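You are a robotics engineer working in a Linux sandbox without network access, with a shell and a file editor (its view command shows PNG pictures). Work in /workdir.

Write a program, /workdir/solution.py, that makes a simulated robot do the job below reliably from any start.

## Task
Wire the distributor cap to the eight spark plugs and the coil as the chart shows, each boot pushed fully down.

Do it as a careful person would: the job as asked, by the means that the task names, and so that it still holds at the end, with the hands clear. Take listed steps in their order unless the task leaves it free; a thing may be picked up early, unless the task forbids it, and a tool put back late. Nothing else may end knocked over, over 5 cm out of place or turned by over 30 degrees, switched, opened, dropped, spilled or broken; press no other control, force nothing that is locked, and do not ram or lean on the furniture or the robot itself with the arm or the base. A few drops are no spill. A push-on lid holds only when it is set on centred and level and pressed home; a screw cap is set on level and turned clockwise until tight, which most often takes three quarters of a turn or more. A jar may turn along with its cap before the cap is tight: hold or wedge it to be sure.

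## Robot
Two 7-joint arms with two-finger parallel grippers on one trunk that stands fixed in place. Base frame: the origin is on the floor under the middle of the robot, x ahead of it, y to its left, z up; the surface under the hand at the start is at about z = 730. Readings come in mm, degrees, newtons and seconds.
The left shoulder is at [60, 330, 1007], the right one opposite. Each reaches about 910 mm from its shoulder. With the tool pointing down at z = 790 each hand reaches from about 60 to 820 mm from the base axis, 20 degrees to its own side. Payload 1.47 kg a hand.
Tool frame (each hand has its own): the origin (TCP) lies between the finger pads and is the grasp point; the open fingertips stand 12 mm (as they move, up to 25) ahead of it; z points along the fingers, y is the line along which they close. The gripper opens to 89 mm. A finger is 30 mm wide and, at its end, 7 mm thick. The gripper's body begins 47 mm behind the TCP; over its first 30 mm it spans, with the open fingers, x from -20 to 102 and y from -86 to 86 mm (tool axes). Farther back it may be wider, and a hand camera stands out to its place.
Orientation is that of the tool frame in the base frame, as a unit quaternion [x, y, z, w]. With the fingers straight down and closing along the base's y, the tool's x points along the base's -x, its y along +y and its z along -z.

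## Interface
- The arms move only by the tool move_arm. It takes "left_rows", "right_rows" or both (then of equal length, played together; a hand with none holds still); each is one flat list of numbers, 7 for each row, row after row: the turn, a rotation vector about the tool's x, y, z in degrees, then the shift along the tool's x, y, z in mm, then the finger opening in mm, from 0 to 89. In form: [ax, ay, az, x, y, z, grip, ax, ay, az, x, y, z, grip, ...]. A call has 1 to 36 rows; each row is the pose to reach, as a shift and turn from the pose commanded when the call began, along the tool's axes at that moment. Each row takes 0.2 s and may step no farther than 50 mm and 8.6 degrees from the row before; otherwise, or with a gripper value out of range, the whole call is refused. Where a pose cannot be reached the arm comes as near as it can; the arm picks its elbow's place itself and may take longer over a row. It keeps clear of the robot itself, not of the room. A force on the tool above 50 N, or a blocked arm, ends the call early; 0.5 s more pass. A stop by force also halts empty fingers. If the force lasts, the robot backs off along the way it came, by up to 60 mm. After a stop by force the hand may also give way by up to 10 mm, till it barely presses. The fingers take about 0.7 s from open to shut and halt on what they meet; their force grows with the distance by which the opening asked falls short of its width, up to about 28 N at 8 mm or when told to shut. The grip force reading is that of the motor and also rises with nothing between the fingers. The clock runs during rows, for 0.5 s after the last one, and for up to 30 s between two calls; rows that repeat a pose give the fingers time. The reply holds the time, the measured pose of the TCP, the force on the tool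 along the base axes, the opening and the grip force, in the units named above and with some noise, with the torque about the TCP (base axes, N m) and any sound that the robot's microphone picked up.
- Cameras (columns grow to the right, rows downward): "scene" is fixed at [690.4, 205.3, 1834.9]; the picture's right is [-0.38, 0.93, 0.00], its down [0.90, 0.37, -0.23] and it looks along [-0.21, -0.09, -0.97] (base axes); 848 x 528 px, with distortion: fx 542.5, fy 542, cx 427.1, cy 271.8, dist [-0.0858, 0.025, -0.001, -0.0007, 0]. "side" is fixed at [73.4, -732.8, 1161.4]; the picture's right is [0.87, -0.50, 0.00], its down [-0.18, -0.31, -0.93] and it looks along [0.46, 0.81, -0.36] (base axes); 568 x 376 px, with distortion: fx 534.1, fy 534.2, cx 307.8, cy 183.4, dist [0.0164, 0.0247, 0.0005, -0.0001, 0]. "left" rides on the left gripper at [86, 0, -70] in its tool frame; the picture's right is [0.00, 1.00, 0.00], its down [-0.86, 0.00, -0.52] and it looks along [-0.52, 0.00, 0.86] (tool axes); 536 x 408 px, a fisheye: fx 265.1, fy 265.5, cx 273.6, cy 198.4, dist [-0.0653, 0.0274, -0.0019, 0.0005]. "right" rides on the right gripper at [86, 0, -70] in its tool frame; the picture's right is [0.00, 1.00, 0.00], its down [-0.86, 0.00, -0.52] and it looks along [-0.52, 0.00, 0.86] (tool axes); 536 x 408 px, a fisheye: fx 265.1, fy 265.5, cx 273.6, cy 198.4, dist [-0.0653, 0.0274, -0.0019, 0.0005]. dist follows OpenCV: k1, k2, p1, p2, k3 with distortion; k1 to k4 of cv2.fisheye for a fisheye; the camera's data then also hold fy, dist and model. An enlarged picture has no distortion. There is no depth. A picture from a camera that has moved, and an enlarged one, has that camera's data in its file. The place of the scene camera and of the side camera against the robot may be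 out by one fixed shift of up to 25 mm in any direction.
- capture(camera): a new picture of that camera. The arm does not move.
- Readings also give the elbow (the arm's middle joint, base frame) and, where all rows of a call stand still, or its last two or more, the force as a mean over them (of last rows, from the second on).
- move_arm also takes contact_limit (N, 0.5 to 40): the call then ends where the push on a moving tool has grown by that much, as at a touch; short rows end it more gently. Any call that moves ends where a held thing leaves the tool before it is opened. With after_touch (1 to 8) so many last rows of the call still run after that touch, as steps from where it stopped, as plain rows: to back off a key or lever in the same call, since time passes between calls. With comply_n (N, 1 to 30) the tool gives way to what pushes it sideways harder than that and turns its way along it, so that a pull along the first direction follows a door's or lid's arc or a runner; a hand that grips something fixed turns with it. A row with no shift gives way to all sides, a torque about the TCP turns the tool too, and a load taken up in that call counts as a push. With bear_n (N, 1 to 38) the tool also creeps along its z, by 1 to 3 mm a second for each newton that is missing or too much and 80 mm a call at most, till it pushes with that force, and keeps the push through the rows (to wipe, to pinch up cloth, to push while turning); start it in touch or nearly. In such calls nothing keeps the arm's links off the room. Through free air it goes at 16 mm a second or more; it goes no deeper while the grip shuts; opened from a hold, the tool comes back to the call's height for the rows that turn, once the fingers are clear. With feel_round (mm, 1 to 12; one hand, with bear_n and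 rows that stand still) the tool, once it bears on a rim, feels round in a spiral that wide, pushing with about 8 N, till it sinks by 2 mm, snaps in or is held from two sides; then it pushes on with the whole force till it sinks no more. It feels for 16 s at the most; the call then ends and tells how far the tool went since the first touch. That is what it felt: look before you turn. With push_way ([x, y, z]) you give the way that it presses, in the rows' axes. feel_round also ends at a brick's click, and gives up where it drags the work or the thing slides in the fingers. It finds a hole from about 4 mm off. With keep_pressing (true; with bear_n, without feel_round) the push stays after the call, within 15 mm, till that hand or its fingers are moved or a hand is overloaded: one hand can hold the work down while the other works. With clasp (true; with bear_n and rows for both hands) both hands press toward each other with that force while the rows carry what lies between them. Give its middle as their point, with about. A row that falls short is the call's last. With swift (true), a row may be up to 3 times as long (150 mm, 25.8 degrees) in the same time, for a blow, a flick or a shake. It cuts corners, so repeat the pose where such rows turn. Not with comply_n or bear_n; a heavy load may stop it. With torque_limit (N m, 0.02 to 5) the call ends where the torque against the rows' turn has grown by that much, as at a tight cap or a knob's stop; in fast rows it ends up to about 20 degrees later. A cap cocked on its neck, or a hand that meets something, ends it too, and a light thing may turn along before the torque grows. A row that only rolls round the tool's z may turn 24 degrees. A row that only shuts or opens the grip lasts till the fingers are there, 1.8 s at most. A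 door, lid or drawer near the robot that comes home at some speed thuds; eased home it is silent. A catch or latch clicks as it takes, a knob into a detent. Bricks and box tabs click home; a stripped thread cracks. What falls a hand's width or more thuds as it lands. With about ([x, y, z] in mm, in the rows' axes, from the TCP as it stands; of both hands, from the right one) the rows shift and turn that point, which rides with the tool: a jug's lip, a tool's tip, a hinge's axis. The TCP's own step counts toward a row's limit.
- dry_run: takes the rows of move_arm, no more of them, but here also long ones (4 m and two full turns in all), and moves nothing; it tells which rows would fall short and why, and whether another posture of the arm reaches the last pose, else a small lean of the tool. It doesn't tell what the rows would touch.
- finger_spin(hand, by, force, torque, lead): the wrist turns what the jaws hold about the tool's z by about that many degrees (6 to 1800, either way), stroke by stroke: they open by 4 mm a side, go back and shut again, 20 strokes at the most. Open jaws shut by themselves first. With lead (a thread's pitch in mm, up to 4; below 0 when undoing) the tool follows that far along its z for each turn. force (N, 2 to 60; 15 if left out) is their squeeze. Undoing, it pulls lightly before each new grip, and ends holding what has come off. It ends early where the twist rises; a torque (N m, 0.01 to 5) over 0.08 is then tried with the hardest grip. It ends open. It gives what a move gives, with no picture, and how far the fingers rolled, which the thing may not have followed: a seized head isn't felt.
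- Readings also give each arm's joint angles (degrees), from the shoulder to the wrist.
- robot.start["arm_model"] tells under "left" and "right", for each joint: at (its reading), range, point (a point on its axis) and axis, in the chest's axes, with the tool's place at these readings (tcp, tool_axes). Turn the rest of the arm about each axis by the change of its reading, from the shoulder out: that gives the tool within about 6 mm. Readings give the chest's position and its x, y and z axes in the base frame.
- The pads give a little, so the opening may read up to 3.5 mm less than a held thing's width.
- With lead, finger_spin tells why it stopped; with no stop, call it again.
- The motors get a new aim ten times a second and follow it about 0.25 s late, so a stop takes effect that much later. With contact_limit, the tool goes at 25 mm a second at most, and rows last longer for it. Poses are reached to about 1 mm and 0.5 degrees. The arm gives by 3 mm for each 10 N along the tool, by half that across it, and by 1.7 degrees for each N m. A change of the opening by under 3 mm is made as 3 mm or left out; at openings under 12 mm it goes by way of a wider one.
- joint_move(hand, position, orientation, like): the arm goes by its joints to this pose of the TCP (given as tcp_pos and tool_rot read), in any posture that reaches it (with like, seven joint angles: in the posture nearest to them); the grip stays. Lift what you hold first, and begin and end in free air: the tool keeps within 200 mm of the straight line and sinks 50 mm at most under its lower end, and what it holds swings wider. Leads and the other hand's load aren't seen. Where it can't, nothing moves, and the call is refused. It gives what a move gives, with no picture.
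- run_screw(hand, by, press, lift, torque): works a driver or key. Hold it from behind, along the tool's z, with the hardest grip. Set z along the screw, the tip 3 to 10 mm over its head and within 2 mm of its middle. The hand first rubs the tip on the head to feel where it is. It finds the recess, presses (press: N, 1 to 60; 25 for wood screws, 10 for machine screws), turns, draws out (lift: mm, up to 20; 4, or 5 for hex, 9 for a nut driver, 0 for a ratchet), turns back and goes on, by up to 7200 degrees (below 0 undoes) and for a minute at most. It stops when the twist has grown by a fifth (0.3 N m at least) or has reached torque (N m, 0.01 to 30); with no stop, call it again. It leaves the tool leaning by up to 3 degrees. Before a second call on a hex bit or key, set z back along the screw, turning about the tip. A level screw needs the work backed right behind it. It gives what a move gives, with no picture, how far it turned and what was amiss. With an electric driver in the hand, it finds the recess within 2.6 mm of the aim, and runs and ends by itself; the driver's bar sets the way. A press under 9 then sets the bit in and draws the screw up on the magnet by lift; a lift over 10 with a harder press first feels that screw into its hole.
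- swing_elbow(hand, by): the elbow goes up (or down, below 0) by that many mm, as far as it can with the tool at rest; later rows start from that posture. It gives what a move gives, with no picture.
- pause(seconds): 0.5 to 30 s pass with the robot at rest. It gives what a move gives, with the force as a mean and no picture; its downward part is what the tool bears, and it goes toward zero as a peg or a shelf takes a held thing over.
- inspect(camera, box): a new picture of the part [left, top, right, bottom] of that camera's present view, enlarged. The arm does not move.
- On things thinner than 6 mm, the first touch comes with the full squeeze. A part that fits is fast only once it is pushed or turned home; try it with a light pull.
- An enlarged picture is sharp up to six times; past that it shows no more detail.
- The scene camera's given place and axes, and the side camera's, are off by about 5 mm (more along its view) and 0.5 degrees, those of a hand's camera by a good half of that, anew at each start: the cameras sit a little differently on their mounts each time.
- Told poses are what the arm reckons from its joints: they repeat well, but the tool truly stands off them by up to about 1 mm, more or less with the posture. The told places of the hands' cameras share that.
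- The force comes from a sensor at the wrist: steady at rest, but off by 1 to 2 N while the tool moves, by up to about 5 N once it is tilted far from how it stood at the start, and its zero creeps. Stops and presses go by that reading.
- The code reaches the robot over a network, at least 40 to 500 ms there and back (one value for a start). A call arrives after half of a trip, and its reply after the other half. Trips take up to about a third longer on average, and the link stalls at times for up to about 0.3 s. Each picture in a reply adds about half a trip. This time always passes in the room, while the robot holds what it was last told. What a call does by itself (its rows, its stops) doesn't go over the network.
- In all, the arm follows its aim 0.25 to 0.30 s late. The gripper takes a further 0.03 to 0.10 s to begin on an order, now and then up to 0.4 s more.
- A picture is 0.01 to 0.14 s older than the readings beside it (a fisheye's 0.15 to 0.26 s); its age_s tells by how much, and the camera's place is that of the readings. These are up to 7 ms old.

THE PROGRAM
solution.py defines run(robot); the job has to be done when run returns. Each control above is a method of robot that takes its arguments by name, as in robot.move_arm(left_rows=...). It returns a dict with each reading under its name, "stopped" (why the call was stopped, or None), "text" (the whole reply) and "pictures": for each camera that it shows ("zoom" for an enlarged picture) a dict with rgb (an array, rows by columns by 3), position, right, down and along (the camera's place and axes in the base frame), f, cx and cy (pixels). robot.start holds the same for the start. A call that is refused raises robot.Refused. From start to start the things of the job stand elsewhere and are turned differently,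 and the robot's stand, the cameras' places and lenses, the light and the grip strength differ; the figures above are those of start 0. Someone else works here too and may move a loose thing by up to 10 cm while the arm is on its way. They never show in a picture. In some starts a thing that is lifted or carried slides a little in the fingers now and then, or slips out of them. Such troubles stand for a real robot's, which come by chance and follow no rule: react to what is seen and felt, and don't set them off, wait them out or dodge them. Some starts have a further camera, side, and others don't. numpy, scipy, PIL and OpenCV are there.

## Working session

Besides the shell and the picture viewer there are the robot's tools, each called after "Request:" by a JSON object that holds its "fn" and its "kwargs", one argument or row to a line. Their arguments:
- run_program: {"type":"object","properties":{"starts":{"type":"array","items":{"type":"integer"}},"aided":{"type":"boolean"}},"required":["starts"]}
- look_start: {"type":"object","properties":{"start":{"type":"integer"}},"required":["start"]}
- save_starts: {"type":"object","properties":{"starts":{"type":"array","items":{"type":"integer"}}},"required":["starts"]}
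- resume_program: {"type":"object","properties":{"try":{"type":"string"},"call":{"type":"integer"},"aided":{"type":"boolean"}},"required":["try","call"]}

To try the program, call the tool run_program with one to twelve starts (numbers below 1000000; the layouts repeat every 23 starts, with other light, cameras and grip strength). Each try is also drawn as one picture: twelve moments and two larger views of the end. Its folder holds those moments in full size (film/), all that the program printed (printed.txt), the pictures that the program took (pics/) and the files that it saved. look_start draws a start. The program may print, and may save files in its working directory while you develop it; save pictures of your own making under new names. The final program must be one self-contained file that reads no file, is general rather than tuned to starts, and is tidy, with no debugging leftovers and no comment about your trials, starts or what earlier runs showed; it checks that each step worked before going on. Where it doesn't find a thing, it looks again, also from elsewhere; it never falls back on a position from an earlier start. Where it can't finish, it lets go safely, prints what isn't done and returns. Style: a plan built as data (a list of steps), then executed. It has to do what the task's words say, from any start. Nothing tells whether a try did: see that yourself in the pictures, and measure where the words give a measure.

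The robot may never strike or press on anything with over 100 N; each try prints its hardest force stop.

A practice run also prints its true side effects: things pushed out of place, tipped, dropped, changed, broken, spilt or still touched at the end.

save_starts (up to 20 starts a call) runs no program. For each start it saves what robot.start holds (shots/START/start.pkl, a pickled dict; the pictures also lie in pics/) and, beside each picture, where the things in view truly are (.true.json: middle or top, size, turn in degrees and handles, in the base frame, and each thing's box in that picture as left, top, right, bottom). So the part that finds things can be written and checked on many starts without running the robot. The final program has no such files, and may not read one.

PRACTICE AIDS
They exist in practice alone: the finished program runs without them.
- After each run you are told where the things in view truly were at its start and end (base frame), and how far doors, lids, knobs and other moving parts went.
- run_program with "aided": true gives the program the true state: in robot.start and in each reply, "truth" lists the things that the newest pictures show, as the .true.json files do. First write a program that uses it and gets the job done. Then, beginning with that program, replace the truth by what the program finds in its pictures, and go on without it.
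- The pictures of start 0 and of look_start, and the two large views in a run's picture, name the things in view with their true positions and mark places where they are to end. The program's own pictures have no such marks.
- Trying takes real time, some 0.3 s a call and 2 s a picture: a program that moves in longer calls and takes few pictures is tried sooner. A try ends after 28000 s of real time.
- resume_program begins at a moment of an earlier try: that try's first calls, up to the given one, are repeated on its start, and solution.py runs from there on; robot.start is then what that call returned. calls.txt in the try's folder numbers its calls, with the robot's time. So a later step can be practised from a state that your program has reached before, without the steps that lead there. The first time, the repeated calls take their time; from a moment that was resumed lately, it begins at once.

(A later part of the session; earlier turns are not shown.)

```bash
cd /workdir && cat src/p6_job.py
```

```text
# ---------------------------------------------------------------- leads and how they are held


@dataclass(frozen=True)
class Hold:
    """How a boot sits in the fingers; see grasp_pose. The first of the leans and of the places is the best."""
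    leans: tuple
    places: tuple
    depth: float
    camera: int


PLUG_HOLD = Hold((15, 5, 25), (28, 21, 35, 16), 6, 1)
COIL_HOLD = Hold((35, 28), (16,), 6, 1)
TOWER_HOLD = Hold((55,), (12,), -2, -1)
CORD_HOLD = Hold((0,), (20,), 4, 1)
MOST_FAULTS = 4


def grasp_pose(boot, toward, lean, from_mouth, depth, camera):
    """The tool pose that takes a boot from the side.

    The fingers come along toward, leaning back to the cable's side by lean. The middle of their tips ends
    from_mouth along the boot and depth past its axis. camera is 1 for the cable's side and -1 for the other.
    """
    toward = square_to(toward, boot.axis)
    cos, sin, _ = heading(lean)
    z, x = toward * cos + boot.axis * sin, camera * (toward * sin - boot.axis * cos)
    return Pose(boot.point(from_mouth) + depth * toward - fingertip(18) * z, np.column_stack([x, np.cross(z, x), z]))


def placing_pose(held, mouth, toward, axis=-UP):
    """The tool pose that has the held boot's mouth at a place, with the fingers coming along toward."""
    def frame(along, across):
        across = square_to(across, along)
        return np.column_stack([along, across, np.cross(along, across)])

    R = frame(axis, toward) @ frame(held.axis, UP).T
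    return Pose(mouth - R @ held.mouth, R)


@dataclass
class End:
    """One end of a lead: its post, the arm that fits it, and from which bearing the fingers best come."""
    post: Post
    arm: Arm
    hold: Hold
    bearing: float
    way: np.ndarray = None  # the direction in which the fingers do come to the post
    along: float = 0.0      # how far along the lead from this end they hold it
    faults: int = 0         # what has gone wrong since they took it
    dangling: Boot = None   # how the other end was last seen to hang, in this hand's frame
    home: bool = False      # the boot is fast on its post
    left: bool = False      # and the hand has let go of it

    def grasp(self, boot, change=0):
        """The pose that takes this end's boot where it hangs."""
        hold, toward = self.hold, self.arm.bench.R @ heading(self.bearing + change)
        return grasp_pose(boot, toward, hold.leans[0], hold.places[0], hold.depth, hold.camera)

    def taken(self, along=0.0):
        self.along, self.faults, self.dangling = along, 0, None

    @property
    def held(self):
        """How the boot sits in the hand, or will sit once it is taken."""
        upright = Boot(self.post.kind, np.zeros(3), -UP)
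        return self.arm.held or upright.into(self.grasp(upright))

    @property
    def awry(self):
        """Whether the hand holds this end in a way that is no good for fitting it."""
        return self.held.kind is CORD or self.faults >= MOST_FAULTS

    @property
    def height(self):
        """How high the boot's mouth is over the post's tip."""
        return self.held.out(self.arm.pose).mouth[2] - self.arm.table - self.post.top

    def over(self, height, back=0.0):
        """The pose with the boot's mouth that high over the post's tip and that far short of it."""
        return placing_pose(self.held, self.arm.bench.out(self.post.at(self.post.top + height)) - back * self.way, self.way)

    def seated(self):
        return self.over(self.post.seat - self.post.top)

    def way_down(self):
        clear = self.seated().backed(70)
        return [self.over(125, 40), self.over(20, 30), self.over(12), self.seated(), clear, clear.moved(70 * UP)]


@dataclass
class Lead:
    """The outer end goes to a plug or the coil, the inner one to the cap."""
    cable: str
    outer: End
    inner: End
    caught: tuple = None  # the end that was taken second, and where both hands were then

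    @property
    def ends(self):
        return self.outer, self.inner

    @property
    def length(self):
        return 270 if self.cable == "red" else 170

    @property
    def done(self):
        return self.outer.left and self.inner.left


@dataclass
class Grasp:
    """A way to take a lying lead by a boot or a piece of its cable, that far along from the outer end."""
    cost: float
    boot: Boot
    along: float
    route: Route


def cube(middle, half, spacing=4.0):
    return middle + grid(*[np.arange(-h, h + 0.1, spacing) for h in np.broadcast_to(half, 3)]).reshape(-1, 3)


def lies_under(course, other):
    """Whether another cable crosses over this one."""
    rises = (other[:, 2] - course[:, 2:])[cdist(course[:, :2], other[:, :2]) < 8]
    return len(rises) > 0 and rises.mean() > 2


def clutter_round(views, boot):
    """Balls where other cables and boots lie round this boot."""
    places = cube(boot.middle, (45, 45, 4.5), 3)
    filled = np.min([view.at(np.max(list(view.layers.values()), 0), places) for view in views], 0) > 0.6
    own = cdist(places, boot.point(np.arange(0, boot.kind.length + 20, 4))).min(1) < boot.kind.radius + 2
    return balls(places[filled & ~own], 1.0)


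def grasps_on(arm, hold, boot, views, cost=0.0, along=0.0):
    """The best ways to take a lying boot that keep clear of the table and the bench."""
    clutter = np.vstack([clutter_round(views, boot), arm.cables])
    things = arm.things[length(arm.things[:, :3] - boot.middle) < 260]
    found = []
    for roll, lean, place, spare in product((0, 10, -10, 20, -20, 35, -35, 50, -50), hold.leans, hold.places, (16, 8)):
        opening = 2 * boot.kind.radius + spare
        boxes = gripper_boxes(opening)
        toward = turn(boot.axis, roll) @ square_to(-UP, boot.axis)
        for depth in np.arange(hold.depth, boot.kind.radius / 3 - 15 * heading(lean)[1], -1) if toward[2] < -0.3 else ():
            pose = grasp_pose(boot, toward, lean, place, depth, hold.camera)
            if lowest(pose, boxes) > arm.table + 0.15 * boot.kind.radius and gap_to(things, pose, boxes) > 1:
                faults = (abs(roll) + abs(lean - hold.leans[0]), abs(place - hold.places[0]), 16 - spare, hold.depth - depth,
                          np.clip(2 - gap_to(clutter, pose, boxes), 0, 6))
                route = Route([pose.backed(100), pose], opening=opening)
                found.append(Grasp(cost + vec(0.2, 0.35, 0.25, 0.5, 2) @ faults, boot, along, route))
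                break
    return sorted(found, key=lambda grasp: grasp.cost)[:12]


# ---------------------------------------------------------------- the job

BENCH_SEARCH = [(470, 30), (470, 200), (470, -140), (620, 30), (340, 30)]
CALIBRATION_VIEWS = [(180, -5, 200), (90, -70, 250), (90, -31, 200), (30, -5, 200), (20, 30, 300)]
FIRST_LOOK = {"red": (-60, 280), "yellow": (20, 420)}
LEAD_SEARCH = [(90, 250), (-100, 60), (-60, 430), (120, 400), (-60, 220), (60, 40), (-60, -180), (-40, -360)]
HANG_SPOTS = [(-115, 30), (-115, 70), (-115, -10), (-90, 30), (-140, 30), (-60, 30), (-90, 90), (-90, -40)]
HANG_TURNS = (0, 35, -35, 70, -70)
CATCHING_TURNS = [(0, -15, 15, -30, -45, 30), (45, -60, 60, -75, 75)]
LANES = [(45, 310, 0), (45, 370, 0), (45, 250, 0), (-100, 345, -90), (-15, 355, 50), (-100, 375, 90)]
ENTRY_SHIFTS = [(0, 0), (-2.5, 0), (2.5, 0), (0, 2.5), (0, -2.5), (-5, 0), (5, 0), (-3.5, 3), (3.5, 3), (-3.5, -3), (3.5, -3)]
PUSH_LIMITS = (27, 39, 39, 39)
MOST_STEPS, MOST_TROUBLES = 40, 10


class Job:
    def __init__(self, robot):
        self.rig = Rig(robot)
        self.posts = bench_posts(22.5)
        self.leads = {}
        self.missed = []
        self.troubles = 0

    def attempt(self, step, *arguments):
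        """Does a step; tells whether it worked."""
        try:
            step(*arguments)
            return True
        except (Trouble, self.rig.robot.Refused, ValueError) as trouble:
            print(f"{step.__name__}: {trouble}")
            self.troubles += 1
            return False

    def varied(self, options):
        """The options, beginning with another one after each trouble."""
        first = self.troubles % len(options)
        return [*options[first:], *options[:first]]

    def park(self, *arms):
        for arm in arms or sorted(self.rig.arms, key=lambda arm: -arm.height):
            self.rig.rest(arm)

    # ------------------------------------------------------------ getting to know the bench

    def fitted(self):
        return [end.post for lead in self.leads.values() for end in lead.ends if end.left]

    def map_bench(self):
        boots = [boot_shape(Boot(post.kind, post.at(post.seat), -UP)) for post in self.fitted()]
        arches = [arch_shape(lead.inner.post, lead.outer.post, lead.length) for lead in self.leads.values() if lead.done]
        things = np.vstack([bench_shape(self.posts), *boots])
        for arm in self.rig.arms:
            arm.map(things, np.vstack([NOTHING, *arches]))

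    def wide_view(self, arm, target, distance, radius):
        """A view from high up, by which the camera's colours are set."""
        view = self.rig.view(arm, target, attitude(180, self.varied((-22, -14, -30))[0]), distance, radius, 1.3)
        gains = table_gains(view)
        arm.gains, view.rgb = arm.gains * gains, view.rgb * gains
        return view

    def find_bench(self):
        for x, y in self.varied(BENCH_SEARCH):
            arm = self.rig.left if y > 0 else self.rig.right
            self.park(self.rig.other(arm))
            target = vec(x, y, arm.table)
            bench = rough_bench(self.wide_view(arm, target, 440, 210), target + BRASS_HEIGHT * UP)
            if bench:
                self.rig.left.bench = self.rig.right.bench = bench
                return self.map_bench()
        raise Trouble("the distributor cap was not found")

    def calibrate(self, hand):
        """Measures where this arm finds the bench, how its camera sits, and which tower is number 1."""
        rig, arm = self.rig, getattr(self.rig, hand)
        self.park(rig.other(arm))
        arm.mount_error = Pose(np.zeros(3), np.eye(3))
        cap, target = arm.bench.out([BRASS[8], BRASS[8] + (20, 0, 0)])
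        self.wide_view(arm, cap, 340, 260)
        views = [rig.look(arm, cap, 140)]
        for yaw, tilt, distance in CALIBRATION_VIEWS:
            views.append(rig.view(arm, target, arm.facing(yaw + self.varied((0, 15, -15))[0], tilt), distance, 110, off_axis=31))
        arm.bench, arm.mount_error = adjust_bench(views, arm.bench)
        views[0].pose = views[0].pose.then(arm.mount_error)
        self.posts = bench_posts(first_tower(views[0], arm.bench))
        self.map_bench()

    # ------------------------------------------------------------ taking a lead off the table

    def survey(self, arm, x, y):
        """Two pictures of the table round a spot on the arm's side, and the regions that they show."""
        middle = vec(x, arm.side * y, 10)
        attitudes = [turn(arm.bench.R[:, 0], -arm.side * roll) @ arm.facing(180, -10) for roll in (24, -6)]
        views = [self.rig.view(arm, arm.bench.out(middle), R, 370, 165, 1.35, 19) for R in attitudes]
        return views, [arm.bench.out(places) for places in lying_places(cube(middle + 46 * UP, (160, 200, 48)))]

    def loose_boots(self, arm, views, regions, kind, cable):
        """The loose boots of one kind, each with the course of its cable."""
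        fitted = [arm.bench.out(post.at(post.top)) for post in self.fitted()]
        found = []
        for guess in find_boots(views, kind, cable, regions):
            boot = fit_boot(views, guess)
            if guess.score > max(boot.score, 0.45) + 0.2:
                boot = guess
            course = trace(views, boot, cable, arm.table)
            known = (any(length(boot.middle - other.middle) < 15 for other, _ in found)
                     or any(length((boot.middle - tip)[:2]) < 18 for tip in fitted))
            if boot.score > 0.45 and len(course) > 5 and boot.middle[2] > arm.table + 3 and not known:
                found.append((boot, course))
        return found

    def boot_grasps(self, lead, views, loose):
        """Ways to take leads by the outer boot; those that lie on top, or on the bench, cost least."""
        arm = lead.outer.arm
        for boot, course in loose:
            x, y, _ = arm.bench.into(boot.middle)
            buried = sum(lies_under(course, other) for _, other in loose)
            misses = sum(length(boot.middle - place) < 20 for place in self.missed)
            cost = 10 * buried + 15 * misses - 10 * (course[:, 2].max() > arm.table + 40) - 5 * boot.score - 0.01 * abs(y) + 0.02 * x
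            if misses < 2:
                yield from grasps_on(arm, lead.outer.hold, boot, views, cost)

    def cable_grasps(self, lead, views, loose):
        """Ways to take leads by the cable; those near the outer boot cost least."""
        arm = lead.outer.arm
        for boot, course in loose:
            for i in range(2, len(course) - 1, 2):
                axis, along = unit(course[i - 1] - course[i + 1]), 10 * i
                if boot.kind is not lead.outer.post.kind:
                    axis, along = -axis, lead.length - along
                middle = np.append(course[i, :2], max(course[i, 2], arm.table + CORD.radius))
                misses = sum(length(middle - place) < 30 for place in self.missed)
                buried = sum(lies_under(course, other) for _, other in loose)
                if middle[2] < arm.table + 80:
                    piece = Boot(CORD, middle + CORD.length / 2 * axis, axis)
                    yield from grasps_on(arm, CORD_HOLD, piece, views, along / 30 + 10 * buried + 15 * misses, along + 50)

    def best_grasp(self, lead, views, regions):
        """How best to take one of the leads in view: by its outer boot, or else by its cable. None if there is no way."""
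        arm = lead.outer.arm
        for kind in dict.fromkeys(end.post.kind for end in lead.ends):
            loose = self.loose_boots(arm, views, regions, kind, lead.cable)
            for ways in (self.boot_grasps, self.cable_grasps) if kind is lead.outer.post.kind else (self.cable_grasps,):
                for grasp in sorted(ways(lead, views, loose), key=lambda grasp: grasp.cost)[:40]:
                    if self.rig.postures(arm, grasp.route):
                        return grasp
        return None

    def pick(self, lead):
        """Finds a loose lead and takes it."""
        arm = lead.outer.arm
        self.park()
        for spot in [FIRST_LOOK[lead.cable], *LEAD_SEARCH]:
            try:
                views, regions = self.survey(arm, *spot)
            except Trouble:
                continue
            grasp = self.best_grasp(lead, views, regions)
            if grasp:
                self.missed.append(grasp.boot.middle)
                (self.take_cable if grasp.boot.kind is CORD else self.take_boot)(lead, grasp)
                lead.outer.taken(grasp.along)
                self.draw_up(arm, arm.pose.backed(100))
                self.missed.pop()
                return
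        raise Trouble(f"no {lead.cable} lead lies within reach")
< truncated lines 327-438 >
...                yield Route([grasp.backed(70), grasp], end.way_down(), 2 * boot.kind.radius, others, later)

    def hang(self, lead, end, free):
        """Holds the lead by one end so that the other hand can take the free one; returns how that should hang."""
        rig, arm = self.rig, end.arm
        inward = -arm.side * arm.bench.R[:, 1]
        axis = -UP * heading(40)[0] - inward * heading(40)[1]
        tipped = placing_pose(arm.held, arm.held.kind.length * axis, arm.bench.R @ heading(end.bearing), axis)
        sag = 97 * inward - (lead.length - 70 + free.post.kind.length) * UP
        dangling = end.dangling or Boot(free.post.kind, sag, -UP).into(tipped)

        def holding(x, y, yaw=0):
            R = turn(UP, yaw) @ tipped.R
            return Pose(arm.bench.out((x, arm.side * y, 260)) - R @ dangling.neck, R)

        def routes():
            for yaw, (x, y) in product(HANG_TURNS, np.roll(HANG_SPOTS, -end.faults, 0)):
                pose = holding(x, y - 0.6 * arm.side * arm.bench.out((x, 0, 0))[1], yaw)
                route = Route([pose], end.way_down(), 2 * end.post.kind.radius)
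                for _, joints in rig.postures(arm, route)[:1]:
                    ways = self.catching_routes(free, dangling.out(pose), arm.shape(joints))
                    if any(rig.postures(free.arm, way) for way in islice(ways, 6)):
                        yield route

        if arm.height < 200 and arm.side * arm.bench.into(arm.pose.p)[1] > 180:
            rig.travel(arm, [Route([holding(x, y)]) for x, y in product((-115, -60, -170, 0), (220, 170, 120))])
        elif arm.height < 300:
            self.lift(arm)
        rig.travel(arm, routes())
        return dangling.out(arm.pose)

    def watch(self, lead, end, expected):
        """The hanging boot as the camera of the arm that is to take it finds it, and whether it hangs still."""
        rig, arm, axes = self.rig, end.arm, directions(400)
        R = end.grasp(Boot(expected.kind, expected.mouth, -UP)).R

        def views_of(boot, yaws, distance, radius):
            return [rig.view(arm, boot.middle, turn(UP, yaw * arm.side) @ R, distance, radius) for yaw in yaws]

        for distance, reach, droop in ((250, 60, 0.6), (350, 120, 0.1)):
            views = views_of(expected, (-35, 5), distance, 1.4 * reach)
            found = find_boots(views, expected.kind, lead.cable, [cube(expected.neck, reach)], axes[axes[:, 2] < -droop])
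            found = [boot for boot in found if boot.axis[2] < -droop and length(boot.middle - rig.other(arm).pose.p) > 60]
            if found:
                break
        else:
            return Boot(expected.kind, expected.mouth, expected.axis), False
        boot = fit_boot(views, found[0])
        views = views_of(boot, (12, -28), 200, 40)
        again = rig.look(arm, boot.middle, 40)
        boot = fit_boot(views, fit_boot(views, boot))
        before, after = (again.pixels(fit_boot([view], boot).middle) for view in (views[-1], again))
        return boot, boot.score > 0.62 and length(after - before) < 1.2 * again.scale(boot.middle)

    def settle(self, arm, boot):
        """Stills a swaying lead by resting its free boot on the table for a moment."""
        rig, raised = self.rig, arm.pose
        if rig.try_move(arm, raised.moved((arm.table - 12 - boot.mouth[2]) * UP), 0.5):
            rig.wait(2)
            rig.move({arm: raised}, 0.25)
        else:
            rig.wait(30)

    def check_grip(self, lead, end, allowed):
        """Corrects by a picture where the boot sits in the hand; more than the allowed correction is a trouble."""
        arm = end.arm
        boot = arm.held.out(arm.pose)
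        shift = neck_shift(self.rig.look(arm, boot.middle, 45), boot, lead.cable)
        arm.held = arm.held.moved(shift * arm.held.axis)
        if abs(shift) > allowed:
            end.faults = MOST_FAULTS
            raise Trouble(f"the boot for {end.post.name} sits {abs(shift):.0f} mm off in the fingers")

    def catch(self, lead, holding, end):
        """Lets the free end of a lead hang from one hand, and takes it with the other."""
        rig, arm = self.rig, end.arm
        self.park(arm)
        self.choose_way(lead.outer, self.choose_way(lead.inner, NOTHING))
        expected = self.hang(lead, holding, end)
        arm.cables = np.vstack([arm.cables, rod(expected.mouth, expected.mouth + 180 * UP, 20, 20)])
        boot, still = self.watch(lead, end, expected)
        if not still:
            self.park(arm)
            self.settle(holding.arm, boot)
            boot, _ = self.watch(lead, end, expected)
        if boot.score < 0.4:
            raise Trouble("the hanging boot does not show clearly")
        holding.dangling = boot.into(holding.arm.pose)
        arm.opening = 50
        routes = self.catching_routes(end, boot, later_others=(holding.arm.shape_at(holding.way_down()[0]), NOTHING))
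        rig.move({arm: rig.travel(arm, routes).poses[-1]}, 0.6)
        rig.close_on(arm, boot)
        lead.caught = end, {hand: hand.pose for hand in rig.arms}
        end.taken()
        self.check_grip(lead, end, 3)
        holding.faults = 0

    def carry(self, lead, height, back):
        self.rig.move({end.arm: end.over(height, back) for end in lead.ends})

    def undo_catch(self, lead):
        """Goes back to where the second end was taken, and lets it hang again."""
        end, poses = lead.caught
        if end.arm.height < 200:
            self.carry(lead, 125, 40)
        self.rig.move(poses)
        self.rig.let_go(end.arm, 50)

    # ------------------------------------------------------------ fitting a lead

    def centre(self, arm, direction):
        """Feels for the inside of the boot's mouth both ways and goes to the middle; tells whether both sides were felt."""
        middle, walls = arm.pose, []
        for sign in (1, -1):
            if self.rig.feel(arm, direction * (10 * sign + (middle.p - arm.pose.p) @ direction), 0.8):
                walls.append((arm.pose.p - middle.p) @ direction)
        self.rig.move({arm: middle.moved(np.mean(walls) * direction) if len(walls) == 2 else middle})
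        return len(walls) == 2

    def enter(self, end):
        """Lowers the boot over the post's tip and centres it there by feel; returns what the force reads when it is free."""
        rig, arm, start = self.rig, end.arm, end.over(3)
        along = square_to(start.R[:, 2], UP)
        across = np.cross(UP, along)
        inside = 7.0 if end.post.kind is GREY else 4.2
        for u, v in ENTRY_SHIFTS:
            rig.move({arm: start.moved(u * along + v * across)})
            zero = arm.force
            touched = rig.feel(arm, -(3 + inside) * UP, 1.5)
            entered = not touched or end.height < -2.8
            if touched:
                rig.move({arm: arm.pose.moved((1.5 if entered else 4) * UP)})
            if entered:
                break
        else:
            raise Trouble(f"the boot does not go over the tip of {end.post.name}")
        for _ in range(3):
            if self.centre(arm, along) and self.centre(arm, across):
                return zero
            if rig.feel(arm, -3 * UP, 1.0):
                rig.move({arm: arm.pose.moved(1.5 * UP)})
        raise Trouble(f"the tip of {end.post.name} is not felt in the boot")

    def push(self, end, zero, limit):
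        """Pushes the boot straight down, giving way sideways; tells whether it snapped home and is pressed fully down."""
        rig, arm = self.rig, end.arm
        upright, aim, force = arm.pose.R, arm.aim, arm.force - zero
        for _ in range(22):
            shift = 0.3 * force * (1, 1, 0) - (4 if force[2] < 30 else 2.5) * UP
            aim = Pose(aim.p + shift, turn(turn_vector(upright @ arm.pose.R.T), 0.5) @ aim.R)
            stopped = rig.play({arm: [aim]}, pressing=True)
            force = arm.force - zero
            if stopped or length(force) > 42 or force[2] > (24 if rig.snapped else limit):
                break
        fully_down = rig.snapped and 20 < force[2] < 33
        rig.play({arm: [Pose(arm.pose.p, upright)]})
        return fully_down and rig.snapped

    def regrip(self, lead, end):
        """Lets the boot right itself on its post, and takes it again where it belongs in the fingers."""
        rig, arm = self.rig, end.arm
        self.check_grip(lead, end, np.inf)
        boot = arm.held.out(arm.pose).moved(max(0, end.post.seat - end.post.top - end.height) * UP)
        too_low = end.hold.places[0] - (boot.mouth - arm.pose.out(fingertip(18) * UP)) @ boot.axis
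        rig.release(arm, 2 * boot.kind.radius + 5)
        rig.move({arm: arm.pose.moved(max(0, too_low) * UP)})
        rig.close_on(arm, boot)

    def draw_off(self, end):
        """Pulls the held boot up off its post. If the fingers slide off it instead, it counts as fast."""
        rig, pops = self.rig, self.rig.pops
        end.home, end.left = True, False
        try:
            rig.move({end.arm: end.arm.pose.moved(55 * UP)}, 0.2)
            end.home = False
        finally:
            end.home, rig.pops = end.home and rig.pops == pops, pops

    def fit(self, lead, end):
        end.faults += 1
        self.check_grip(lead, end, 9)
        self.rig.move({end.arm: end.over(12)})
        self.rig.snapped = False
        zero = self.enter(end)
        try:
            for limit in PUSH_LIMITS:
                if self.push(end, zero, limit):
                    return
                self.regrip(lead, end)
        finally:
            end.home = self.rig.snapped
        if not end.home:
            self.draw_off(end)
            raise Trouble(f"the boot does not snap home on {end.post.name}")

    def fit_inner(self, lead):
        self.carry(lead, 125, 40)
        self.carry(lead, 20, 30)
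        self.fit(lead, lead.inner)

    def leave(self, end):
        self.rig.let_go(end.arm, 2 * end.post.kind.radius + 7)
        end.left = True
        self.map_bench()
        self.rig.rise(end.arm)

    def pull_off(self, end):
        """Takes a fitted boot off its post again."""
        rig, arm = self.rig, end.arm
        seated, opening = end.seated(), 2 * end.post.kind.radius + 7
        rig.grip(arm, opening)
        rig.travel(arm, [Route([seated.backed(70), seated, seated.moved(55 * UP)], opening=opening, others=NOTHING)])
        rig.move({arm: seated}, 0.4)
        rig.close_on(arm, end.held.out(seated))
        end.taken()
        self.draw_off(end)

    # ------------------------------------------------------------ one lead from first to last

    def next_step(self, lead):
        """What to do with a lead, from what the hands hold and which ends are on their posts."""
        outer, inner = lead.ends
        held = [end for end in lead.ends if end.arm.held]
        awry = any(end.awry for end in held)
        for end in lead.ends:
            if end.home and not end.left:
                return self.leave, end
        if inner.home:
            return (self.fit, lead, outer) if held and not awry else (self.pull_off, inner)
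        if len(held) == 2:
            return (self.undo_catch, lead) if awry else (self.fit_inner, lead)
        if held:
            return (self.lay_down, lead, held[0]) if awry else (self.catch, lead, held[0], inner if held[0] is outer else outer)
        return self.pick, lead

    def retreat(self, lead):
        """After a trouble, frees a hand that is left with a bare cable, and takes low hands away from the posts and the table."""
        for end in lead.ends:
            arm = end.arm
            end.faults += bool(arm.held)
            if arm.held and arm.held.kind is CORD and (self.rig.other(arm).held or lead.inner.home):
                self.rig.let_go(arm, 2 * end.post.kind.radius + 12)
            elif arm.height < 150 and not (arm.held and end.home):
                if not arm.held:
                    self.rig.grip(arm, max(arm.opening, 2 * end.post.kind.radius + 7))
                self.rig.try_move(arm, arm.pose.moved(45 * UP) if arm.held else arm.pose.backed(70), 0.5)

    def set_down(self, arm):
        """Lowers the hand as far as there is room and lets go."""
        try:
            for drop in range(440, 0, -40):
                if self.rig.try_move(arm, arm.pose.moved(-drop * UP), 0.6):
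                    break
        finally:
            self.rig.let_go(arm, 40)

    def give_up(self, lead):
        """Gets a lead that could not be fitted out of the hands without dropping it."""
        if all(end.arm.held for end in lead.ends) and not lead.inner.home:
            self.attempt(self.undo_catch, lead)
        for end in lead.ends:
            if end.arm.held and not lead.inner.home:
                self.attempt(self.lay_down, lead, end)
            if end.arm.held:
                self.attempt(self.set_down, end.arm)

    def lead_between(self, cable, outer, inner):
        arm = self.rig.left if outer.y > 0 else self.rig.right
        return Lead(cable, End(outer, arm, PLUG_HOLD if outer.kind is GREY else COIL_HOLD, -90 * arm.side),
                    End(inner, self.rig.other(arm), TOWER_HOLD, 0))

    def wire(self, cable, outer, inner):
        """Fits a lead between two posts, unless it is fitted already."""
        lead = self.leads.setdefault(outer, self.lead_between(cable, self.posts[outer], self.posts[inner]))
        most_troubles = self.troubles + MOST_TROUBLES
        for _ in range(MOST_STEPS):
            if lead.done or self.troubles >= most_troubles:
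                break
            self.map_bench()
            if not self.attempt(*self.next_step(lead)):
                self.attempt(self.retreat, lead)
        self.give_up(lead)


# ---------------------------------------------------------------- the plan

SETUP = [
    (Job.park,),
    (Job.find_bench,),
    (Job.calibrate, "left"),
    (Job.calibrate, "right"),
]
# Far towers come first, so that no fitted lead is in the hands' way.
WIRING = [
    (Job.wire, "red", "plug 6", "tower 6"),
    (Job.wire, "red", "plug 3", "tower 3"),
    (Job.wire, "yellow", "coil", "centre"),
    (Job.wire, "red", "plug 5", "tower 5"),
    (Job.wire, "red", "plug 4", "tower 4"),
    (Job.wire, "red", "plug 7", "tower 7"),
    (Job.wire, "red", "plug 8", "tower 8"),
    (Job.wire, "red", "plug 1", "tower 1"),
    (Job.wire, "red", "plug 2", "tower 2"),
]
# The second round takes up any lead that the first had to leave.
PLAN = SETUP + WIRING + WIRING + [(Job.park,)]


def run(robot):
    job = Job(robot)
    for action, *arguments in PLAN:
        if not any(job.attempt(action, job, *arguments) for _ in range(3)):
            break
    wired = {outer for outer, lead in job.leads.items() if lead.done}
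    missing = [f"{inner} to {outer}" for _, _, outer, inner in WIRING if outer not in wired]
    if job.rig.pops:
        missing.append("a boot that was heard to come off again")
    print("Not done: " + ", ".join(missing) if missing else "All nine leads are fitted.")
```

```bash
cd /workdir && sed -n 325,440p src/p6_job.py
```

```text
                return
        raise Trouble(f"no {lead.cable} lead lies within reach")

    def look_closely(self, arm, grasp, cable):
        """The boot as two near pictures show it, and those pictures."""
        boot, R = grasp.boot, grasp.route.poses[-1].R
        views = [self.rig.view(arm, boot.middle, turn(boot.axis, roll) @ R, 215, 50, off_axis=24) for roll in (22, -22)]
        axes = directions(600)
        near = find_boots(views, boot.kind, cable, [cube(boot.neck, 20, 2.5)], axes[axes @ boot.axis > 0.7])
        near = [fit_boot(views, found) for found in [boot, *near[:2]] if length(found.middle - boot.middle) < 20]
        boot = max(near, key=lambda found: found.score)
        if boot.score < 0.35:
            raise Trouble("the boot is no longer where it was seen")
        resting = arm.table + boot.kind.radius
        if abs(boot.middle[2] - resting) < 4.5 and abs(boot.axis[2]) < 0.15:
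            boot = at_height(views, boot, resting)
        return boot, views

    def approach(self, arm, grasps):
        """Brings the open fingers near to the best grasp that the arm can make, and returns its pose."""
        arm.opening = 40
        route = self.rig.travel(arm, [grasp.route for grasp in grasps])
        arm.opening = route.opening
        self.rig.move({arm: route.poses[-1].backed(35)})
        return route.poses[-1]

    def close_in(self, arm, pose, boot, beyond=0.0):
        """Feels the last of the way to a grasp, or as far beyond it as there is room, and shuts the fingers."""
        self.rig.feel(arm, pose.backed(-beyond).p - arm.pose.p, 4, 5)
        if arm.pose.into(pose.p)[2] > 4:
            raise Trouble(f"the {arm.hand} fingers met something on their way")
        self.rig.close_on(arm, boot)

    def take_boot(self, lead, grasp):
        arm = lead.outer.arm
        boot, views = self.look_closely(arm, grasp, lead.cable)
        pose = self.approach(arm, grasps_on(arm, lead.outer.hold, boot, views))
        near = [self.rig.look(arm, boot.middle, 45)]
        seen = at_height(near, fit_boot(near, boot), boot.middle[2])
        shift = seen.middle - boot.middle
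        if seen.score < 0.35 or length(shift) > 6:
            raise Trouble("the boot has moved")
        self.close_in(arm, pose.moved(shift), boot.moved(shift))

    def take_cable(self, lead, grasp):
        arm = lead.outer.arm
        self.close_in(arm, self.approach(arm, [grasp]), grasp.boot, beyond=3)

    def draw_up(self, arm, goal):
        """Draws the held lead up; if it is caught on something, puts it back and lets go."""
        start = arm.pose
        if self.rig.feel(arm, goal.p - start.p, 5, 10):
            self.rig.move({arm: start})
            self.rig.let_go(arm, 2 * arm.held.kind.radius + 16)
            raise Trouble("the lead is caught on something")

    def lift(self, arm):
        """Raises what the hand holds straight up, as far as the arm can, till it hangs free."""
        for height in (400, 340, 280, 220):
            goal = arm.pose.moved((height - arm.height) * UP)
            if height > arm.height + 20 and self.rig.can_move(arm, goal):
                return self.draw_up(arm, goal)

    def lay_down(self, lead, end):
        """Lays the lead out beside the bench, in a lane that begins with its outer boot; an arc spares the cable."""
        rig, arm = self.rig, end.arm
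        sign = -1 if end is lead.outer else 1
        ahead, behind = end.along, lead.length + 80 - end.along
        rest, draw, hanging = ahead if end is lead.outer else behind, 0.8 * sign * (behind - ahead), max(ahead, behind)
        stations = [(rest - draw, hanging + 20)]
        stations += [(rest - draw * (1 - sin), 30 + (hanging - 70) * cos) for cos, sin, _ in map(heading, (0, 30, 60, 90))]

        def routes():
            for side, (x, y, bearing) in product(dict.fromkeys((lead.outer.arm.side, arm.side)), LANES):
                way = arm.bench.R @ heading(side * bearing)
                start = arm.bench.out((x, side * y, 0)) - (ahead + behind) / 2 * way
                yield Route([placing_pose(arm.held, start + s * way + z * UP, -UP, sign * way) for s, z in stations])

        self.park(rig.other(arm))
        self.lift(arm)
        for pose in rig.travel(arm, routes()).poses[1:]:
            rig.move({arm: pose}, 0.6)
        rig.feel(arm, (arm.held.kind.radius - 28) * UP, 4, 5)
        rig.let_go(arm, 2 * arm.held.kind.radius + 16)

    # ------------------------------------------------------------ getting both ends in hand

    def choose_way(self, end, others):
        """Sets the direction from which the hand comes to its post; returns the arm's shape there."""
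        rig, arm, post = self.rig, end.arm, end.post
        opening = 2 * post.kind.radius + 3
        boxes = gripper_boxes(opening)
        near = np.vstack([arm.things, arm.cables[arm.cables[:, 2] < arm.table + 160]])
        near = near[length(near[:, :2] - arm.bench.out(post.at(0))[:2]) > 12]
        choices = []
        for change in range(-50, 51, 10):
            end.way = arm.bench.R @ heading(end.bearing + change)
            poses = end.way_down()
            for ease, joints in rig.postures(arm, Route(poses, opening=opening, others=NOTHING))[:1]:
                room = 2 * min(gap_to(near, poses[3], boxes), 3) + min(gap_to(others, poses[2], boxes), 5)
                choices.append((ease / 2 + room - abs(change) / 8, end.way, arm.chain.follow(joints, path_through(poses[:4]))[-1]))
        if not choices:
            raise Trouble(f"the {arm.hand} arm cannot get at {post.name}")
        _, end.way, joints = max(choices, key=lambda choice: choice[0])
        return arm.shape(joints, opening)

    def catching_routes(self, end, boot, others=None, later_others=(NOTHING,)):
        """Ways to take a hanging boot from those sides where the gripper does not push its cable away."""
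        bend = boot.neck - 14 * boot.axis
        cable = rod(bend, bend + 130 * UP, CORD.radius, 5)
        for changes, later in product(CATCHING_TURNS, later_others):
            for grasp in (end.grasp(boot, change * end.arm.side) for change in changes):
                if gap_to(cable, grasp, gripper_boxes(50)) > -2:
                    yield Route([grasp.backed(70), grasp], end.way_down(), 2 * boot.kind.radius, others, later)

    def hang(self, lead, end, free):
```

```bash
cd /workdir && cat src/p5_arms.py
```

```text
# ---------------------------------------------------------------- arms

ELBOW_SEEDS = [(20, 0, 0, 100, 0, 80), (5, -20, 0, 130, 0, 40), (40, -10, -10, 110, 0, 60), (-10, 20, 20, 100, -30, 70),
               (50, -10, -50, 110, -40, 70), (0, 20, -10, 90, 50, 70), (40, 20, -60, 100, 0, 80), (-30, 20, 40, 100, 20, 60)]
REST_POSTURE = (20, -28, -28, 121, -13, 84, -4)
NOTHING = np.zeros((0, 4))
TABLE_HEIGHT = 730.0
WIDE_OPEN = 89.0


class Chain:
    """The seven joints of one arm; angles in degrees."""

    def __init__(self, start, hand):
        model = start["arm_model"][hand]
        chest = Pose(vec(*start["chest position"]), np.array(start["chest axes"], float).T)
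        self.zero = vec(*model["at"])
        self.low, self.high = np.array(model["range"], float).T
        self.points = chest.out(model["point"])
        self.axes = unit(np.array(model["axis"]) @ chest.R.T)
        self.tool = Pose(chest.out(model["tcp"]), Rotation.from_matrix(chest.R @ np.array(model["tool_axes"]).T).as_matrix())

    def place(self, joints):
        """The tool's pose, and a point and the axis of each joint."""
        turns = Rotation.from_rotvec(self.axes * (joints - self.zero)[:, None], degrees=True).as_matrix()
        R, shift = np.eye(3), np.zeros(3)
        points, axes = np.empty((7, 3)), np.empty((7, 3))
        for i in range(7):
            points[i], axes[i] = R @ self.points[i] + shift, R @ self.axes[i]
            R = R @ turns[i]
            shift = points[i] - R @ self.points[i]
        return Pose(shift, R).then(self.tool), points, axes

    def solve(self, goal, joints, tries=12):
        """The joints that reach the pose with the least change, or None."""
        for _ in range(tries):
            tool, points, axes = self.place(joints)
            error = np.append((goal.p - tool.p) / 300, np.radians(turn_vector(goal.R @ tool.R.T)))
            if length(error) < 2e-3:
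                return joints
            slopes = np.vstack([np.cross(axes, tool.p - points).T / 300, axes.T])
            step = slopes.T @ np.linalg.solve(slopes @ slopes.T + 1e-3 * np.eye(6), error * min(1, 0.3 / length(error)))
            joints = np.clip(joints + np.degrees(step), self.low, self.high)
        return None

    def follow(self, joints, poses):
        """The postures on the way through these poses, or None where the arm cannot follow."""
        postures = []
        for pose in poses:
            before, joints = joints, self.solve(pose, joints)
            if joints is None or abs(joints - before).max() > 30:
                return None
            postures.append(joints)
        return postures

    def margin(self, postures):
        """Degrees left to the nearest joint limit, a stretched elbow or a folded wrist."""
        q = np.reshape(postures, (-1, 7))
        return min((q - self.low).min(), (self.high - q).min(), q[:, 3].min() - 20, 145 - q[:, 5].max())


def fingertip(opening):
    return np.sqrt(55 ** 2 - (opening / 2 - 9) ** 2) - 30


def gripper_boxes(opening):
    """The gripper as boxes in the tool's frame, each a low and a high corner; the fingers come first."""
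    half, tip = opening / 2, fingertip(opening)
    fingers = [((-15, half, tip - 40), (15, half + 7, tip)), ((-8, half, tip - 50), (8, half + 14, tip - 9)),
               ((-14, half, -55), (14, half + 25, tip - 42)), ((-9, half, -80), (9, 52 + 0.4 * opening, tip - 56))]
    mirrored = [((low[0], -high[1], low[2]), (high[0], -low[1], high[2])) for low, high in fingers]
    body = [((-26, -50, -75), (26, 50, -47)), ((-36, -50, -150), (36, 50, -75)), ((-57, -19, -145), (-30, 19, -84)),
            ((76, -20, -107), (109, 20, -68)), ((36, -15, -150), (80, 15, -92))]
    return np.array(fingers + mirrored + body, float)


def box_gaps(boxes, points):
    """The distance of each point from the nearest box, below zero inside."""
    beyond = np.maximum(boxes[:, None, 0] - points, points - boxes[:, None, 1])
    return (length(np.maximum(beyond, 0)) + np.minimum(beyond.max(-1), 0)).min(0)


def lowest(tool, boxes):
    """The height of the lowest corner of the boxes."""
    return tool.p[2] + (boxes * tool.R[2]).min(1).sum(1).min()


def link_balls(tool, points, axes):
    """The forearm and the wrist."""
    bend = points[4] + axes[4] * min(250.0, (points[3] - points[4]) @ axes[4])
    return np.vstack([rod(points[3], bend, 62, 50), rod(bend, points[4], 58, 50),
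                      rod(points[4], tool.out((0, 0, -240)), 55, 40), rod(tool.out((0, 0, -240)), tool.out((0, 0, -180)), 45, 30)])


def gap_to(things, tool, boxes, links=None):
    """The least distance from a gripper, and from its arm's links, to a cloud of balls."""
    near = things[length(things[:, :3] - tool.out((0, 0, -60))) < 200 + things[:, 3]]
    gap = (box_gaps(boxes, tool.into(near[:, :3])) - near[:, 3]).min() if len(near) else 60.0
    if links is not None:
        gap = min(gap, (cdist(links[:, :3], things[:, :3]) - links[:, 3:] - things[:, 3]).min())
    return min(gap, 60.0)


def steps(start, goal, count=None):
    count = count or step_count(start, goal)
    return [start.toward(goal, (i + 1) / count) for i in range(count)]


def step_count(start, goal, mm=40.0, degrees=7.5):
    shift, angle = start.gap(goal)
    return int(max(1, np.ceil(shift / mm), np.ceil(angle / degrees)))


def path_through(poses):
    return [poses[0]] + [pose for start, goal in zip(poses, poses[1:]) for pose in steps(start, goal)]


@dataclass
class Route:
    """Poses for one arm; others, if given, stand in for the other arm, and later_others do so at the later poses."""
    poses: list
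    later: list = ()
    opening: float = None
    others: np.ndarray = None
    later_others: np.ndarray = field(default_factory=NOTHING.copy)
    margin: float = 0.0


class Arm:
    """One arm: its readings, what it was last told, its camera, what it holds, and the bench as it finds it."""

    def __init__(self, start, hand):
        self.hand = hand
        self.side = 1 if hand == "left" else -1
        self.chain = Chain(start, hand)
        self.read(start)
        self.aim = self.pose
        self.opening = min(self.width, WIDE_OPEN)
        self.lens = View(start["pictures"][hand])
        self.mount = self.pose.inverse().then(self.lens.pose)
        self.mount_error = Pose(np.zeros(3), np.eye(3))
        self.gains = np.ones(3, np.float32)
        self.held = None
        self.bench = Pose(TABLE_HEIGHT * UP, np.eye(3))
        self.map(balls(grid(np.arange(300, 900, 60), np.arange(-420, 480, 60), [60]), 50.0), NOTHING)

    def read(self, reply):
        own = {key[len(self.hand) + 1:]: value for key, value in reply.items() if key.startswith(self.hand)}
        self.pose = Pose(vec(*own["tcp_pos"]), Rotation.from_quat(own["tool_rot"]).as_matrix())
        self.joints = vec(*own["joint angles"])
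        self.force = vec(*own.get("mean force", own["wrist_force"]))
        self.width = own["gripper_width"]

    def map(self, things, cables):
        """Takes note of what stands on the table, given as balls in the bench's frame."""
        self.things, self.cables = (np.column_stack([self.bench.out(part[:, :3]), part[:, 3]]) for part in (things, cables))

    @property
    def table(self):
        return self.bench.p[2]

    @property
    def height(self):
        return self.pose.p[2] - self.table

    def facing(self, yaw, tilt):
        """An attitude against the bench, with the yaw mirrored for the right arm."""
        return self.bench.R @ attitude(self.side * yaw, tilt)

    def viewpoint(self, target, R, distance, off_axis):
        """The tool pose whose camera has the target at that distance, that many degrees toward the fingers from z."""
        return Pose(target - R @ (self.mount.p + distance * turn((0, 1, 0), -off_axis) @ UP), R)

    def shape(self, joints=None, opening=None):
        """The whole arm as a cloud of balls."""
        tool, points, axes = self.chain.place(self.joints if joints is None else joints)
        skin = np.vstack([shell(*box, 30) for box in gripper_boxes(opening or self.width)])
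        return np.vstack([balls(tool.out(skin), 12.0), link_balls(tool, points, axes) + (0, 0, 0, 8), rod(points[1], points[3], 73, 50)])

    def shape_at(self, goal):
        """The whole arm as it will be once it has gone straight to the goal."""
        return self.shape((self.chain.follow(self.joints, steps(self.pose, goal)) or [None])[-1])

    def detours(self, goal):
        """Postures to go through where the direct way to the goal is not free."""
        random = np.random.default_rng(0)
        middle = (self.joints + goal) / 2
        return [np.clip(middle + random.normal(size=7) * spread, self.chain.low + 8, self.chain.high - 8) for spread in range(10, 40)]

    def check_hold(self):
        """Notes whether what was held has slipped away, or left only its cable in the fingers; tells whether it has."""
        if not self.held or self.width > self.held.kind.radius:
            return False
        self.held = Boot(CORD, self.held.mouth, self.held.axis) if self.width > CORD.radius else None
        return True


class Rig:
    """The robot's two arms, moved clear of the bench and of each other."""

    def __init__(self, robot):
        self.robot = robot
        self.left, self.right = self.arms = [Arm(robot.start, hand) for hand in ("left", "right")]
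        self.stands = np.vstack([rod(arm.chain.points[1] - 280 * UP, arm.chain.points[1], 73, 50) for arm in self.arms])
        self.snapped = False
        self.pops = 0

    def other(self, arm):
        return self.right if arm is self.left else self.left

    def read(self, reply, pressing=False):
        """Takes in a reply; returns why the call was stopped, or None. A boot snaps as it goes home and pops as it comes off."""
        heard = " ".join(line for line in reply["text"].splitlines() if line.startswith("heard"))
        if "snap" in heard or "pop" in heard:
            self.snapped = heard.rfind("snap") > heard.rfind("pop")
            self.pops += heard.count("pop")
        for arm in self.arms:
            arm.read(reply)
            if reply["stopped"] or not pressing:
                arm.aim = arm.pose
        slipped = [arm.hand for arm in self.arms if arm.check_hold()]
        if slipped:
            raise Trouble(f"the lead has slipped in the {' and the '.join(slipped)} hand")
        return reply["stopped"]

    def wait(self, seconds):
        self.read(self.robot.pause(seconds=seconds))

    # ------------------------------------------------------------ planning

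    def gap(self, arm, postures, opening=None, others=None):
        """The least distance from the arm in these postures to the table, the bench and the other arm or other things."""
        boxes = gripper_boxes(opening or arm.width)
        things = np.vstack([arm.things, self.stands, self.other(arm).shape() if others is None else others])
        least = 60.0
        for joints in postures:
            tool, points, axes = arm.chain.place(joints)
            links = link_balls(tool, points, axes)
            least = min(least, gap_to(things, tool, boxes, links), lowest(tool, boxes) - arm.table,
                        (links[:, 2] - links[:, 3]).min() - arm.table)
        return least

    def crowd(self, arm):
        """The other arm and the cables."""
        return np.vstack([self.other(arm).shape(), arm.cables])

    def is_free(self, arm, postures, wanted):
        """Whether the way keeps the wanted gap, cables included, or at least the gap that it has at its ends."""
        others = self.crowd(arm)
        gaps = [self.gap(arm, part, None, others) for part in (postures, [postures[0], postures[-1]])]
        return gaps[0] > min(wanted, gaps[1] - 1)

    def ease(self, arm, joints, route):
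        """How freely the arm goes from a posture along a route, up to 30; below zero, it cannot."""
        soon = path_through(route.poses)
        postures = arm.chain.follow(joints, soon + path_through([soon[-1], *route.later]))
        if postures is None:
            return -100.0
        margin = arm.chain.margin(postures) - 3
        if margin < 0:
            return margin
        gap = min(self.gap(arm, postures[:len(soon)], route.opening, route.others),
                  self.gap(arm, postures[len(soon):], route.opening, route.later_others)) - route.margin
        return gap - 1 if gap < -1 else min(margin, 22) + min(gap + 1, 8)

    def postures(self, arm, route):
        """Postures at a route's first pose from which the arm can follow it, each with its ease, best first."""
        found = []
        for seed in ELBOW_SEEDS:
            guesses = [vec(*seed, wrist) for wrist in (-130, -45, 45, 130)]
            guess = min(guesses, key=lambda joints: arm.chain.place(joints)[0].gap(route.poses[0])[1])
            joints = arm.chain.solve(route.poses[0], guess, 40)
            if joints is not None and all(abs(joints - other).max() > 8 for _, other in found):
                found.append((self.ease(arm, joints, route), joints))
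        return sorted((item for item in found if item[0] >= 0), key=lambda item: -item[0])

    # ------------------------------------------------------------ moving

    def play(self, paths, pressing=False, **options):
        """Plays equally long lists of poses, one for each arm given; returns why it was stopped, or None."""
        for first in range(0, len(next(iter(paths.values()))), 36):
            rows = {}
            for arm, path in paths.items():
                part = path[first:first + 36]
                rows[f"{arm.hand}_rows"] = [float(value) for pose in part for value in (
                    *turn_vector(arm.aim.R.T @ pose.R), *arm.aim.into(pose.p), arm.opening)]
                arm.aim = part[-1]
            stopped = self.read(self.robot.move_arm(**rows, **options), pressing)
            if stopped:
                return stopped
        return None

    def move(self, goals, speed=1.0):
        """Moves each arm given straight to its goal, starting and ending gently so that a held lead does not swing."""
        for _ in range(2):
            count = max(step_count(arm.aim, goal, 30 * speed, 5.3 * speed) for arm, goal in goals.items())
            if count > 2 and any(arm.held for arm in goals):
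                count = max(count, 10)
            shares = (1 - np.cos(np.pi * np.arange(1, count + 1) / count)) / 2
            stopped = self.play({arm: [arm.aim.toward(goal, share) for share in shares] for arm, goal in goals.items()})
            short = [arm for arm, goal in goals.items() if stopped or max(arm.pose.gap(goal)) > 6]
            if not short:
                return
            if stopped or any(length(arm.force) > 10 for arm in short):
                break
        raise Trouble(f"the {short[0].hand} arm did not arrive: {stopped or 'it fell short'}")

    def can_move(self, arm, goal):
        """Whether the arm can go straight to the goal without nearing anything."""
        way = arm.chain.follow(arm.joints, steps(arm.pose, goal))
        return bool(way) and self.gap(arm, way) >= min(self.gap(arm, [arm.joints]), 10) - 1

    def try_move(self, arm, goal, speed=1.0):
        """Moves straight to the goal if the arm can; tells whether it did."""
        free = self.can_move(arm, goal)
        if free:
            self.move({arm: goal}, speed)
        return free

    def swing_to(self, arm, *postures):
        """Goes by the joints through these postures if the way is high and free; tells whether it did."""
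        postures = [arm.joints, *postures]
        goals = [arm.chain.place(joints)[0] for joints in postures]
        way = np.vstack([np.linspace(a, b, int(abs(b - a).max() / 6) + 2) for a, b in zip(postures, postures[1:])])
        if min(goal.p[2] for goal in goals) < arm.table + 150 or not self.is_free(arm, way, 15) or self.gap(arm, way) < 10:
            return False
        for goal, joints in zip(goals[1:], postures[1:]):
            try:
                stopped = self.read(self.robot.joint_move(
                    hand=arm.hand, position=goal.p.tolist(), orientation=Rotation.from_matrix(goal.R).as_quat().tolist(),
                    like=joints.tolist()))
            except self.robot.Refused:
                return False
            if stopped:
                raise Trouble(f"the {arm.hand} arm did not arrive: {stopped}")
        return True

    def try_travel(self, arm, route, detour=False):
        """Takes the arm to a route's first pose, in a posture from which it can follow it; tells whether it did."""
        goal = route.poses[0]
        way = arm.chain.follow(arm.joints, steps(arm.pose, goal))
        straight = -1
        if way and arm.chain.margin(way) > min(3, arm.chain.margin(arm.joints) - 1) and self.is_free(arm, [arm.joints, *way], 6):
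            straight = self.ease(arm, way[-1], route)
        if straight < (10 if arm.held else 20):
            for ease, joints in self.postures(arm, route):
                if straight < 0 or ease > straight + 6:
                    if self.swing_to(arm, joints) or (detour and any(self.swing_to(arm, via, joints) for via in arm.detours(joints))):
                        straight = 0
                        break
        if straight >= 0 and max(arm.pose.gap(goal)) > 3:
            self.move({arm: goal})
        return straight >= 0

    def travel(self, arm, routes):
        """Takes the arm to the start of the first route that it can follow, and returns that route."""
        reachable = []
        for route in routes:
            if self.try_travel(arm, route):
                return route
            if self.postures(arm, route):
                reachable.append(route)
                if len(reachable) == 3:
                    break
        for _ in range(2 if reachable else 0):
            self.rise(arm)
            for detour, route in product((False, True), reachable):
                if self.try_travel(arm, route, detour):
                    return route
        raise Trouble(f"the {arm.hand} arm finds no free way")

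    def rise(self, arm):
        """Takes the hand higher and back or toward its own side, if it can."""
        back, aside = -square_to(arm.pose.R[:, 2], UP), vec(0, arm.side, 0)
        for up, out in product((130, 80, 40), (60 * back + 40 * aside, 80 * aside, 60 * back, 0 * back, 60 * heading(0))):
            if self.try_move(arm, arm.pose.moved(up * UP + out)):
                return

    def rest(self, arm):
        """Takes the arm high up beside the bench, with its elbow out."""
        goal = Pose(vec(400, 430 * arm.side, 1080), attitude(180, 0))
        joints = arm.chain.solve(goal, vec(*REST_POSTURE), 40)
        if abs(arm.joints - joints).max() > 10 and not self.swing_to(arm, joints):
            self.travel(arm, [Route([goal.moved(shift)]) for shift in (0 * UP, 60 * UP, vec(-50, 50 * arm.side, 60))])
            self.swing_to(arm, joints)

    def feel(self, arm, shift, pace, force=3.0):
        """Shifts the hand by that many mm a row until it touches something; tells whether it did."""
        path = steps(arm.aim, arm.aim.moved(shift), int(length(shift) / pace) + 1)
        return self.play({arm: path}, contact_limit=force) is not None

    # ------------------------------------------------------------ gripping

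    def grip(self, arm, opening):
        if opening != arm.opening:
            arm.opening = opening
            self.play({arm: [arm.aim]})

    def close_on(self, arm, boot):
        """Shuts the fingers on a boot, which centres it between them, and checks its width."""
        self.grip(arm, 0)
        width, radius = arm.width, boot.kind.radius
        if not radius < width < 2 * radius + 2:
            self.let_go(arm, 2 * radius + 10)
            raise Trouble(f"the {arm.hand} fingers closed to {width:.0f} mm")
        held = boot.into(arm.pose)
        arm.held = Boot(boot.kind, held.mouth * (1, 0, 1), unit(held.axis * (1, 0, 1)))

    def release(self, arm, opening):
        arm.held = None
        self.grip(arm, opening)

    def let_go(self, arm, opening):
        """Opens the fingers and draws them back."""
        self.release(arm, opening)
        self.move({arm: arm.pose.backed(70)}, 0.6)

    # ------------------------------------------------------------ looking

    def look(self, arm, target, radius, aspect=1.0):
        """An enlarged picture from a hand's camera of what lies within that radius of the target."""
        camera = arm.pose.then(arm.mount)
        middle = arm.lens.pixels(target, camera)
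        half = vec(aspect, 1) * max(40, arm.lens.focal[0] * np.arctan2(radius, length(target - camera.p)))
        low, high = np.maximum(middle - half, 0), np.minimum(middle + half, arm.lens.size)
        if np.any(high - low < 50) or angle_between(target - camera.p, camera.R[:, 2]) > 58:
            raise Trouble(f"the {arm.hand} camera looks the wrong way")
        view = View(self.robot.inspect(camera=arm.hand, box=[int(v) for v in (*low, *high)])["pictures"]["zoom"])
        view.rgb *= arm.gains
        view.pose = view.pose.then(arm.mount_error)
        for hand in self.arms:
            boxes = gripper_boxes(hand.width)
            for low, high in boxes[:-2] if hand is arm else boxes:
                view.hide(hand.pose.out(shell(low - 0.8, high + 0.8, 30)))
        return view

    def view(self, arm, target, R, distance, radius, aspect=1.0, off_axis=22.0):
        """Takes the camera to a view of the target in that attitude, or as near to it as can be, and looks."""
        toward_shoulder = unit(np.cross(target - arm.chain.points[1], UP))
        sight = R @ turn((0, 1, 0), -off_axis) @ UP
        changes = sorted(product((0, 12, 25, 38), (0, 35, 70), (0, 25, -25, 60, -60, 180)), key=lambda c: 4 * c[0] + c[1] + abs(c[2]))
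        poses = [arm.viewpoint(target, turn(toward_shoulder, lean) @ turn(sight, roll) @ R, distance + farther, off_axis)
                 for lean, farther, roll in changes]
        others = self.crowd(arm)
        self.travel(arm, [Route([pose], opening=WIDE_OPEN, others=others, margin=5) for pose in poses])
        self.grip(arm, WIDE_OPEN)
        return self.look(arm, target, radius, aspect)
```

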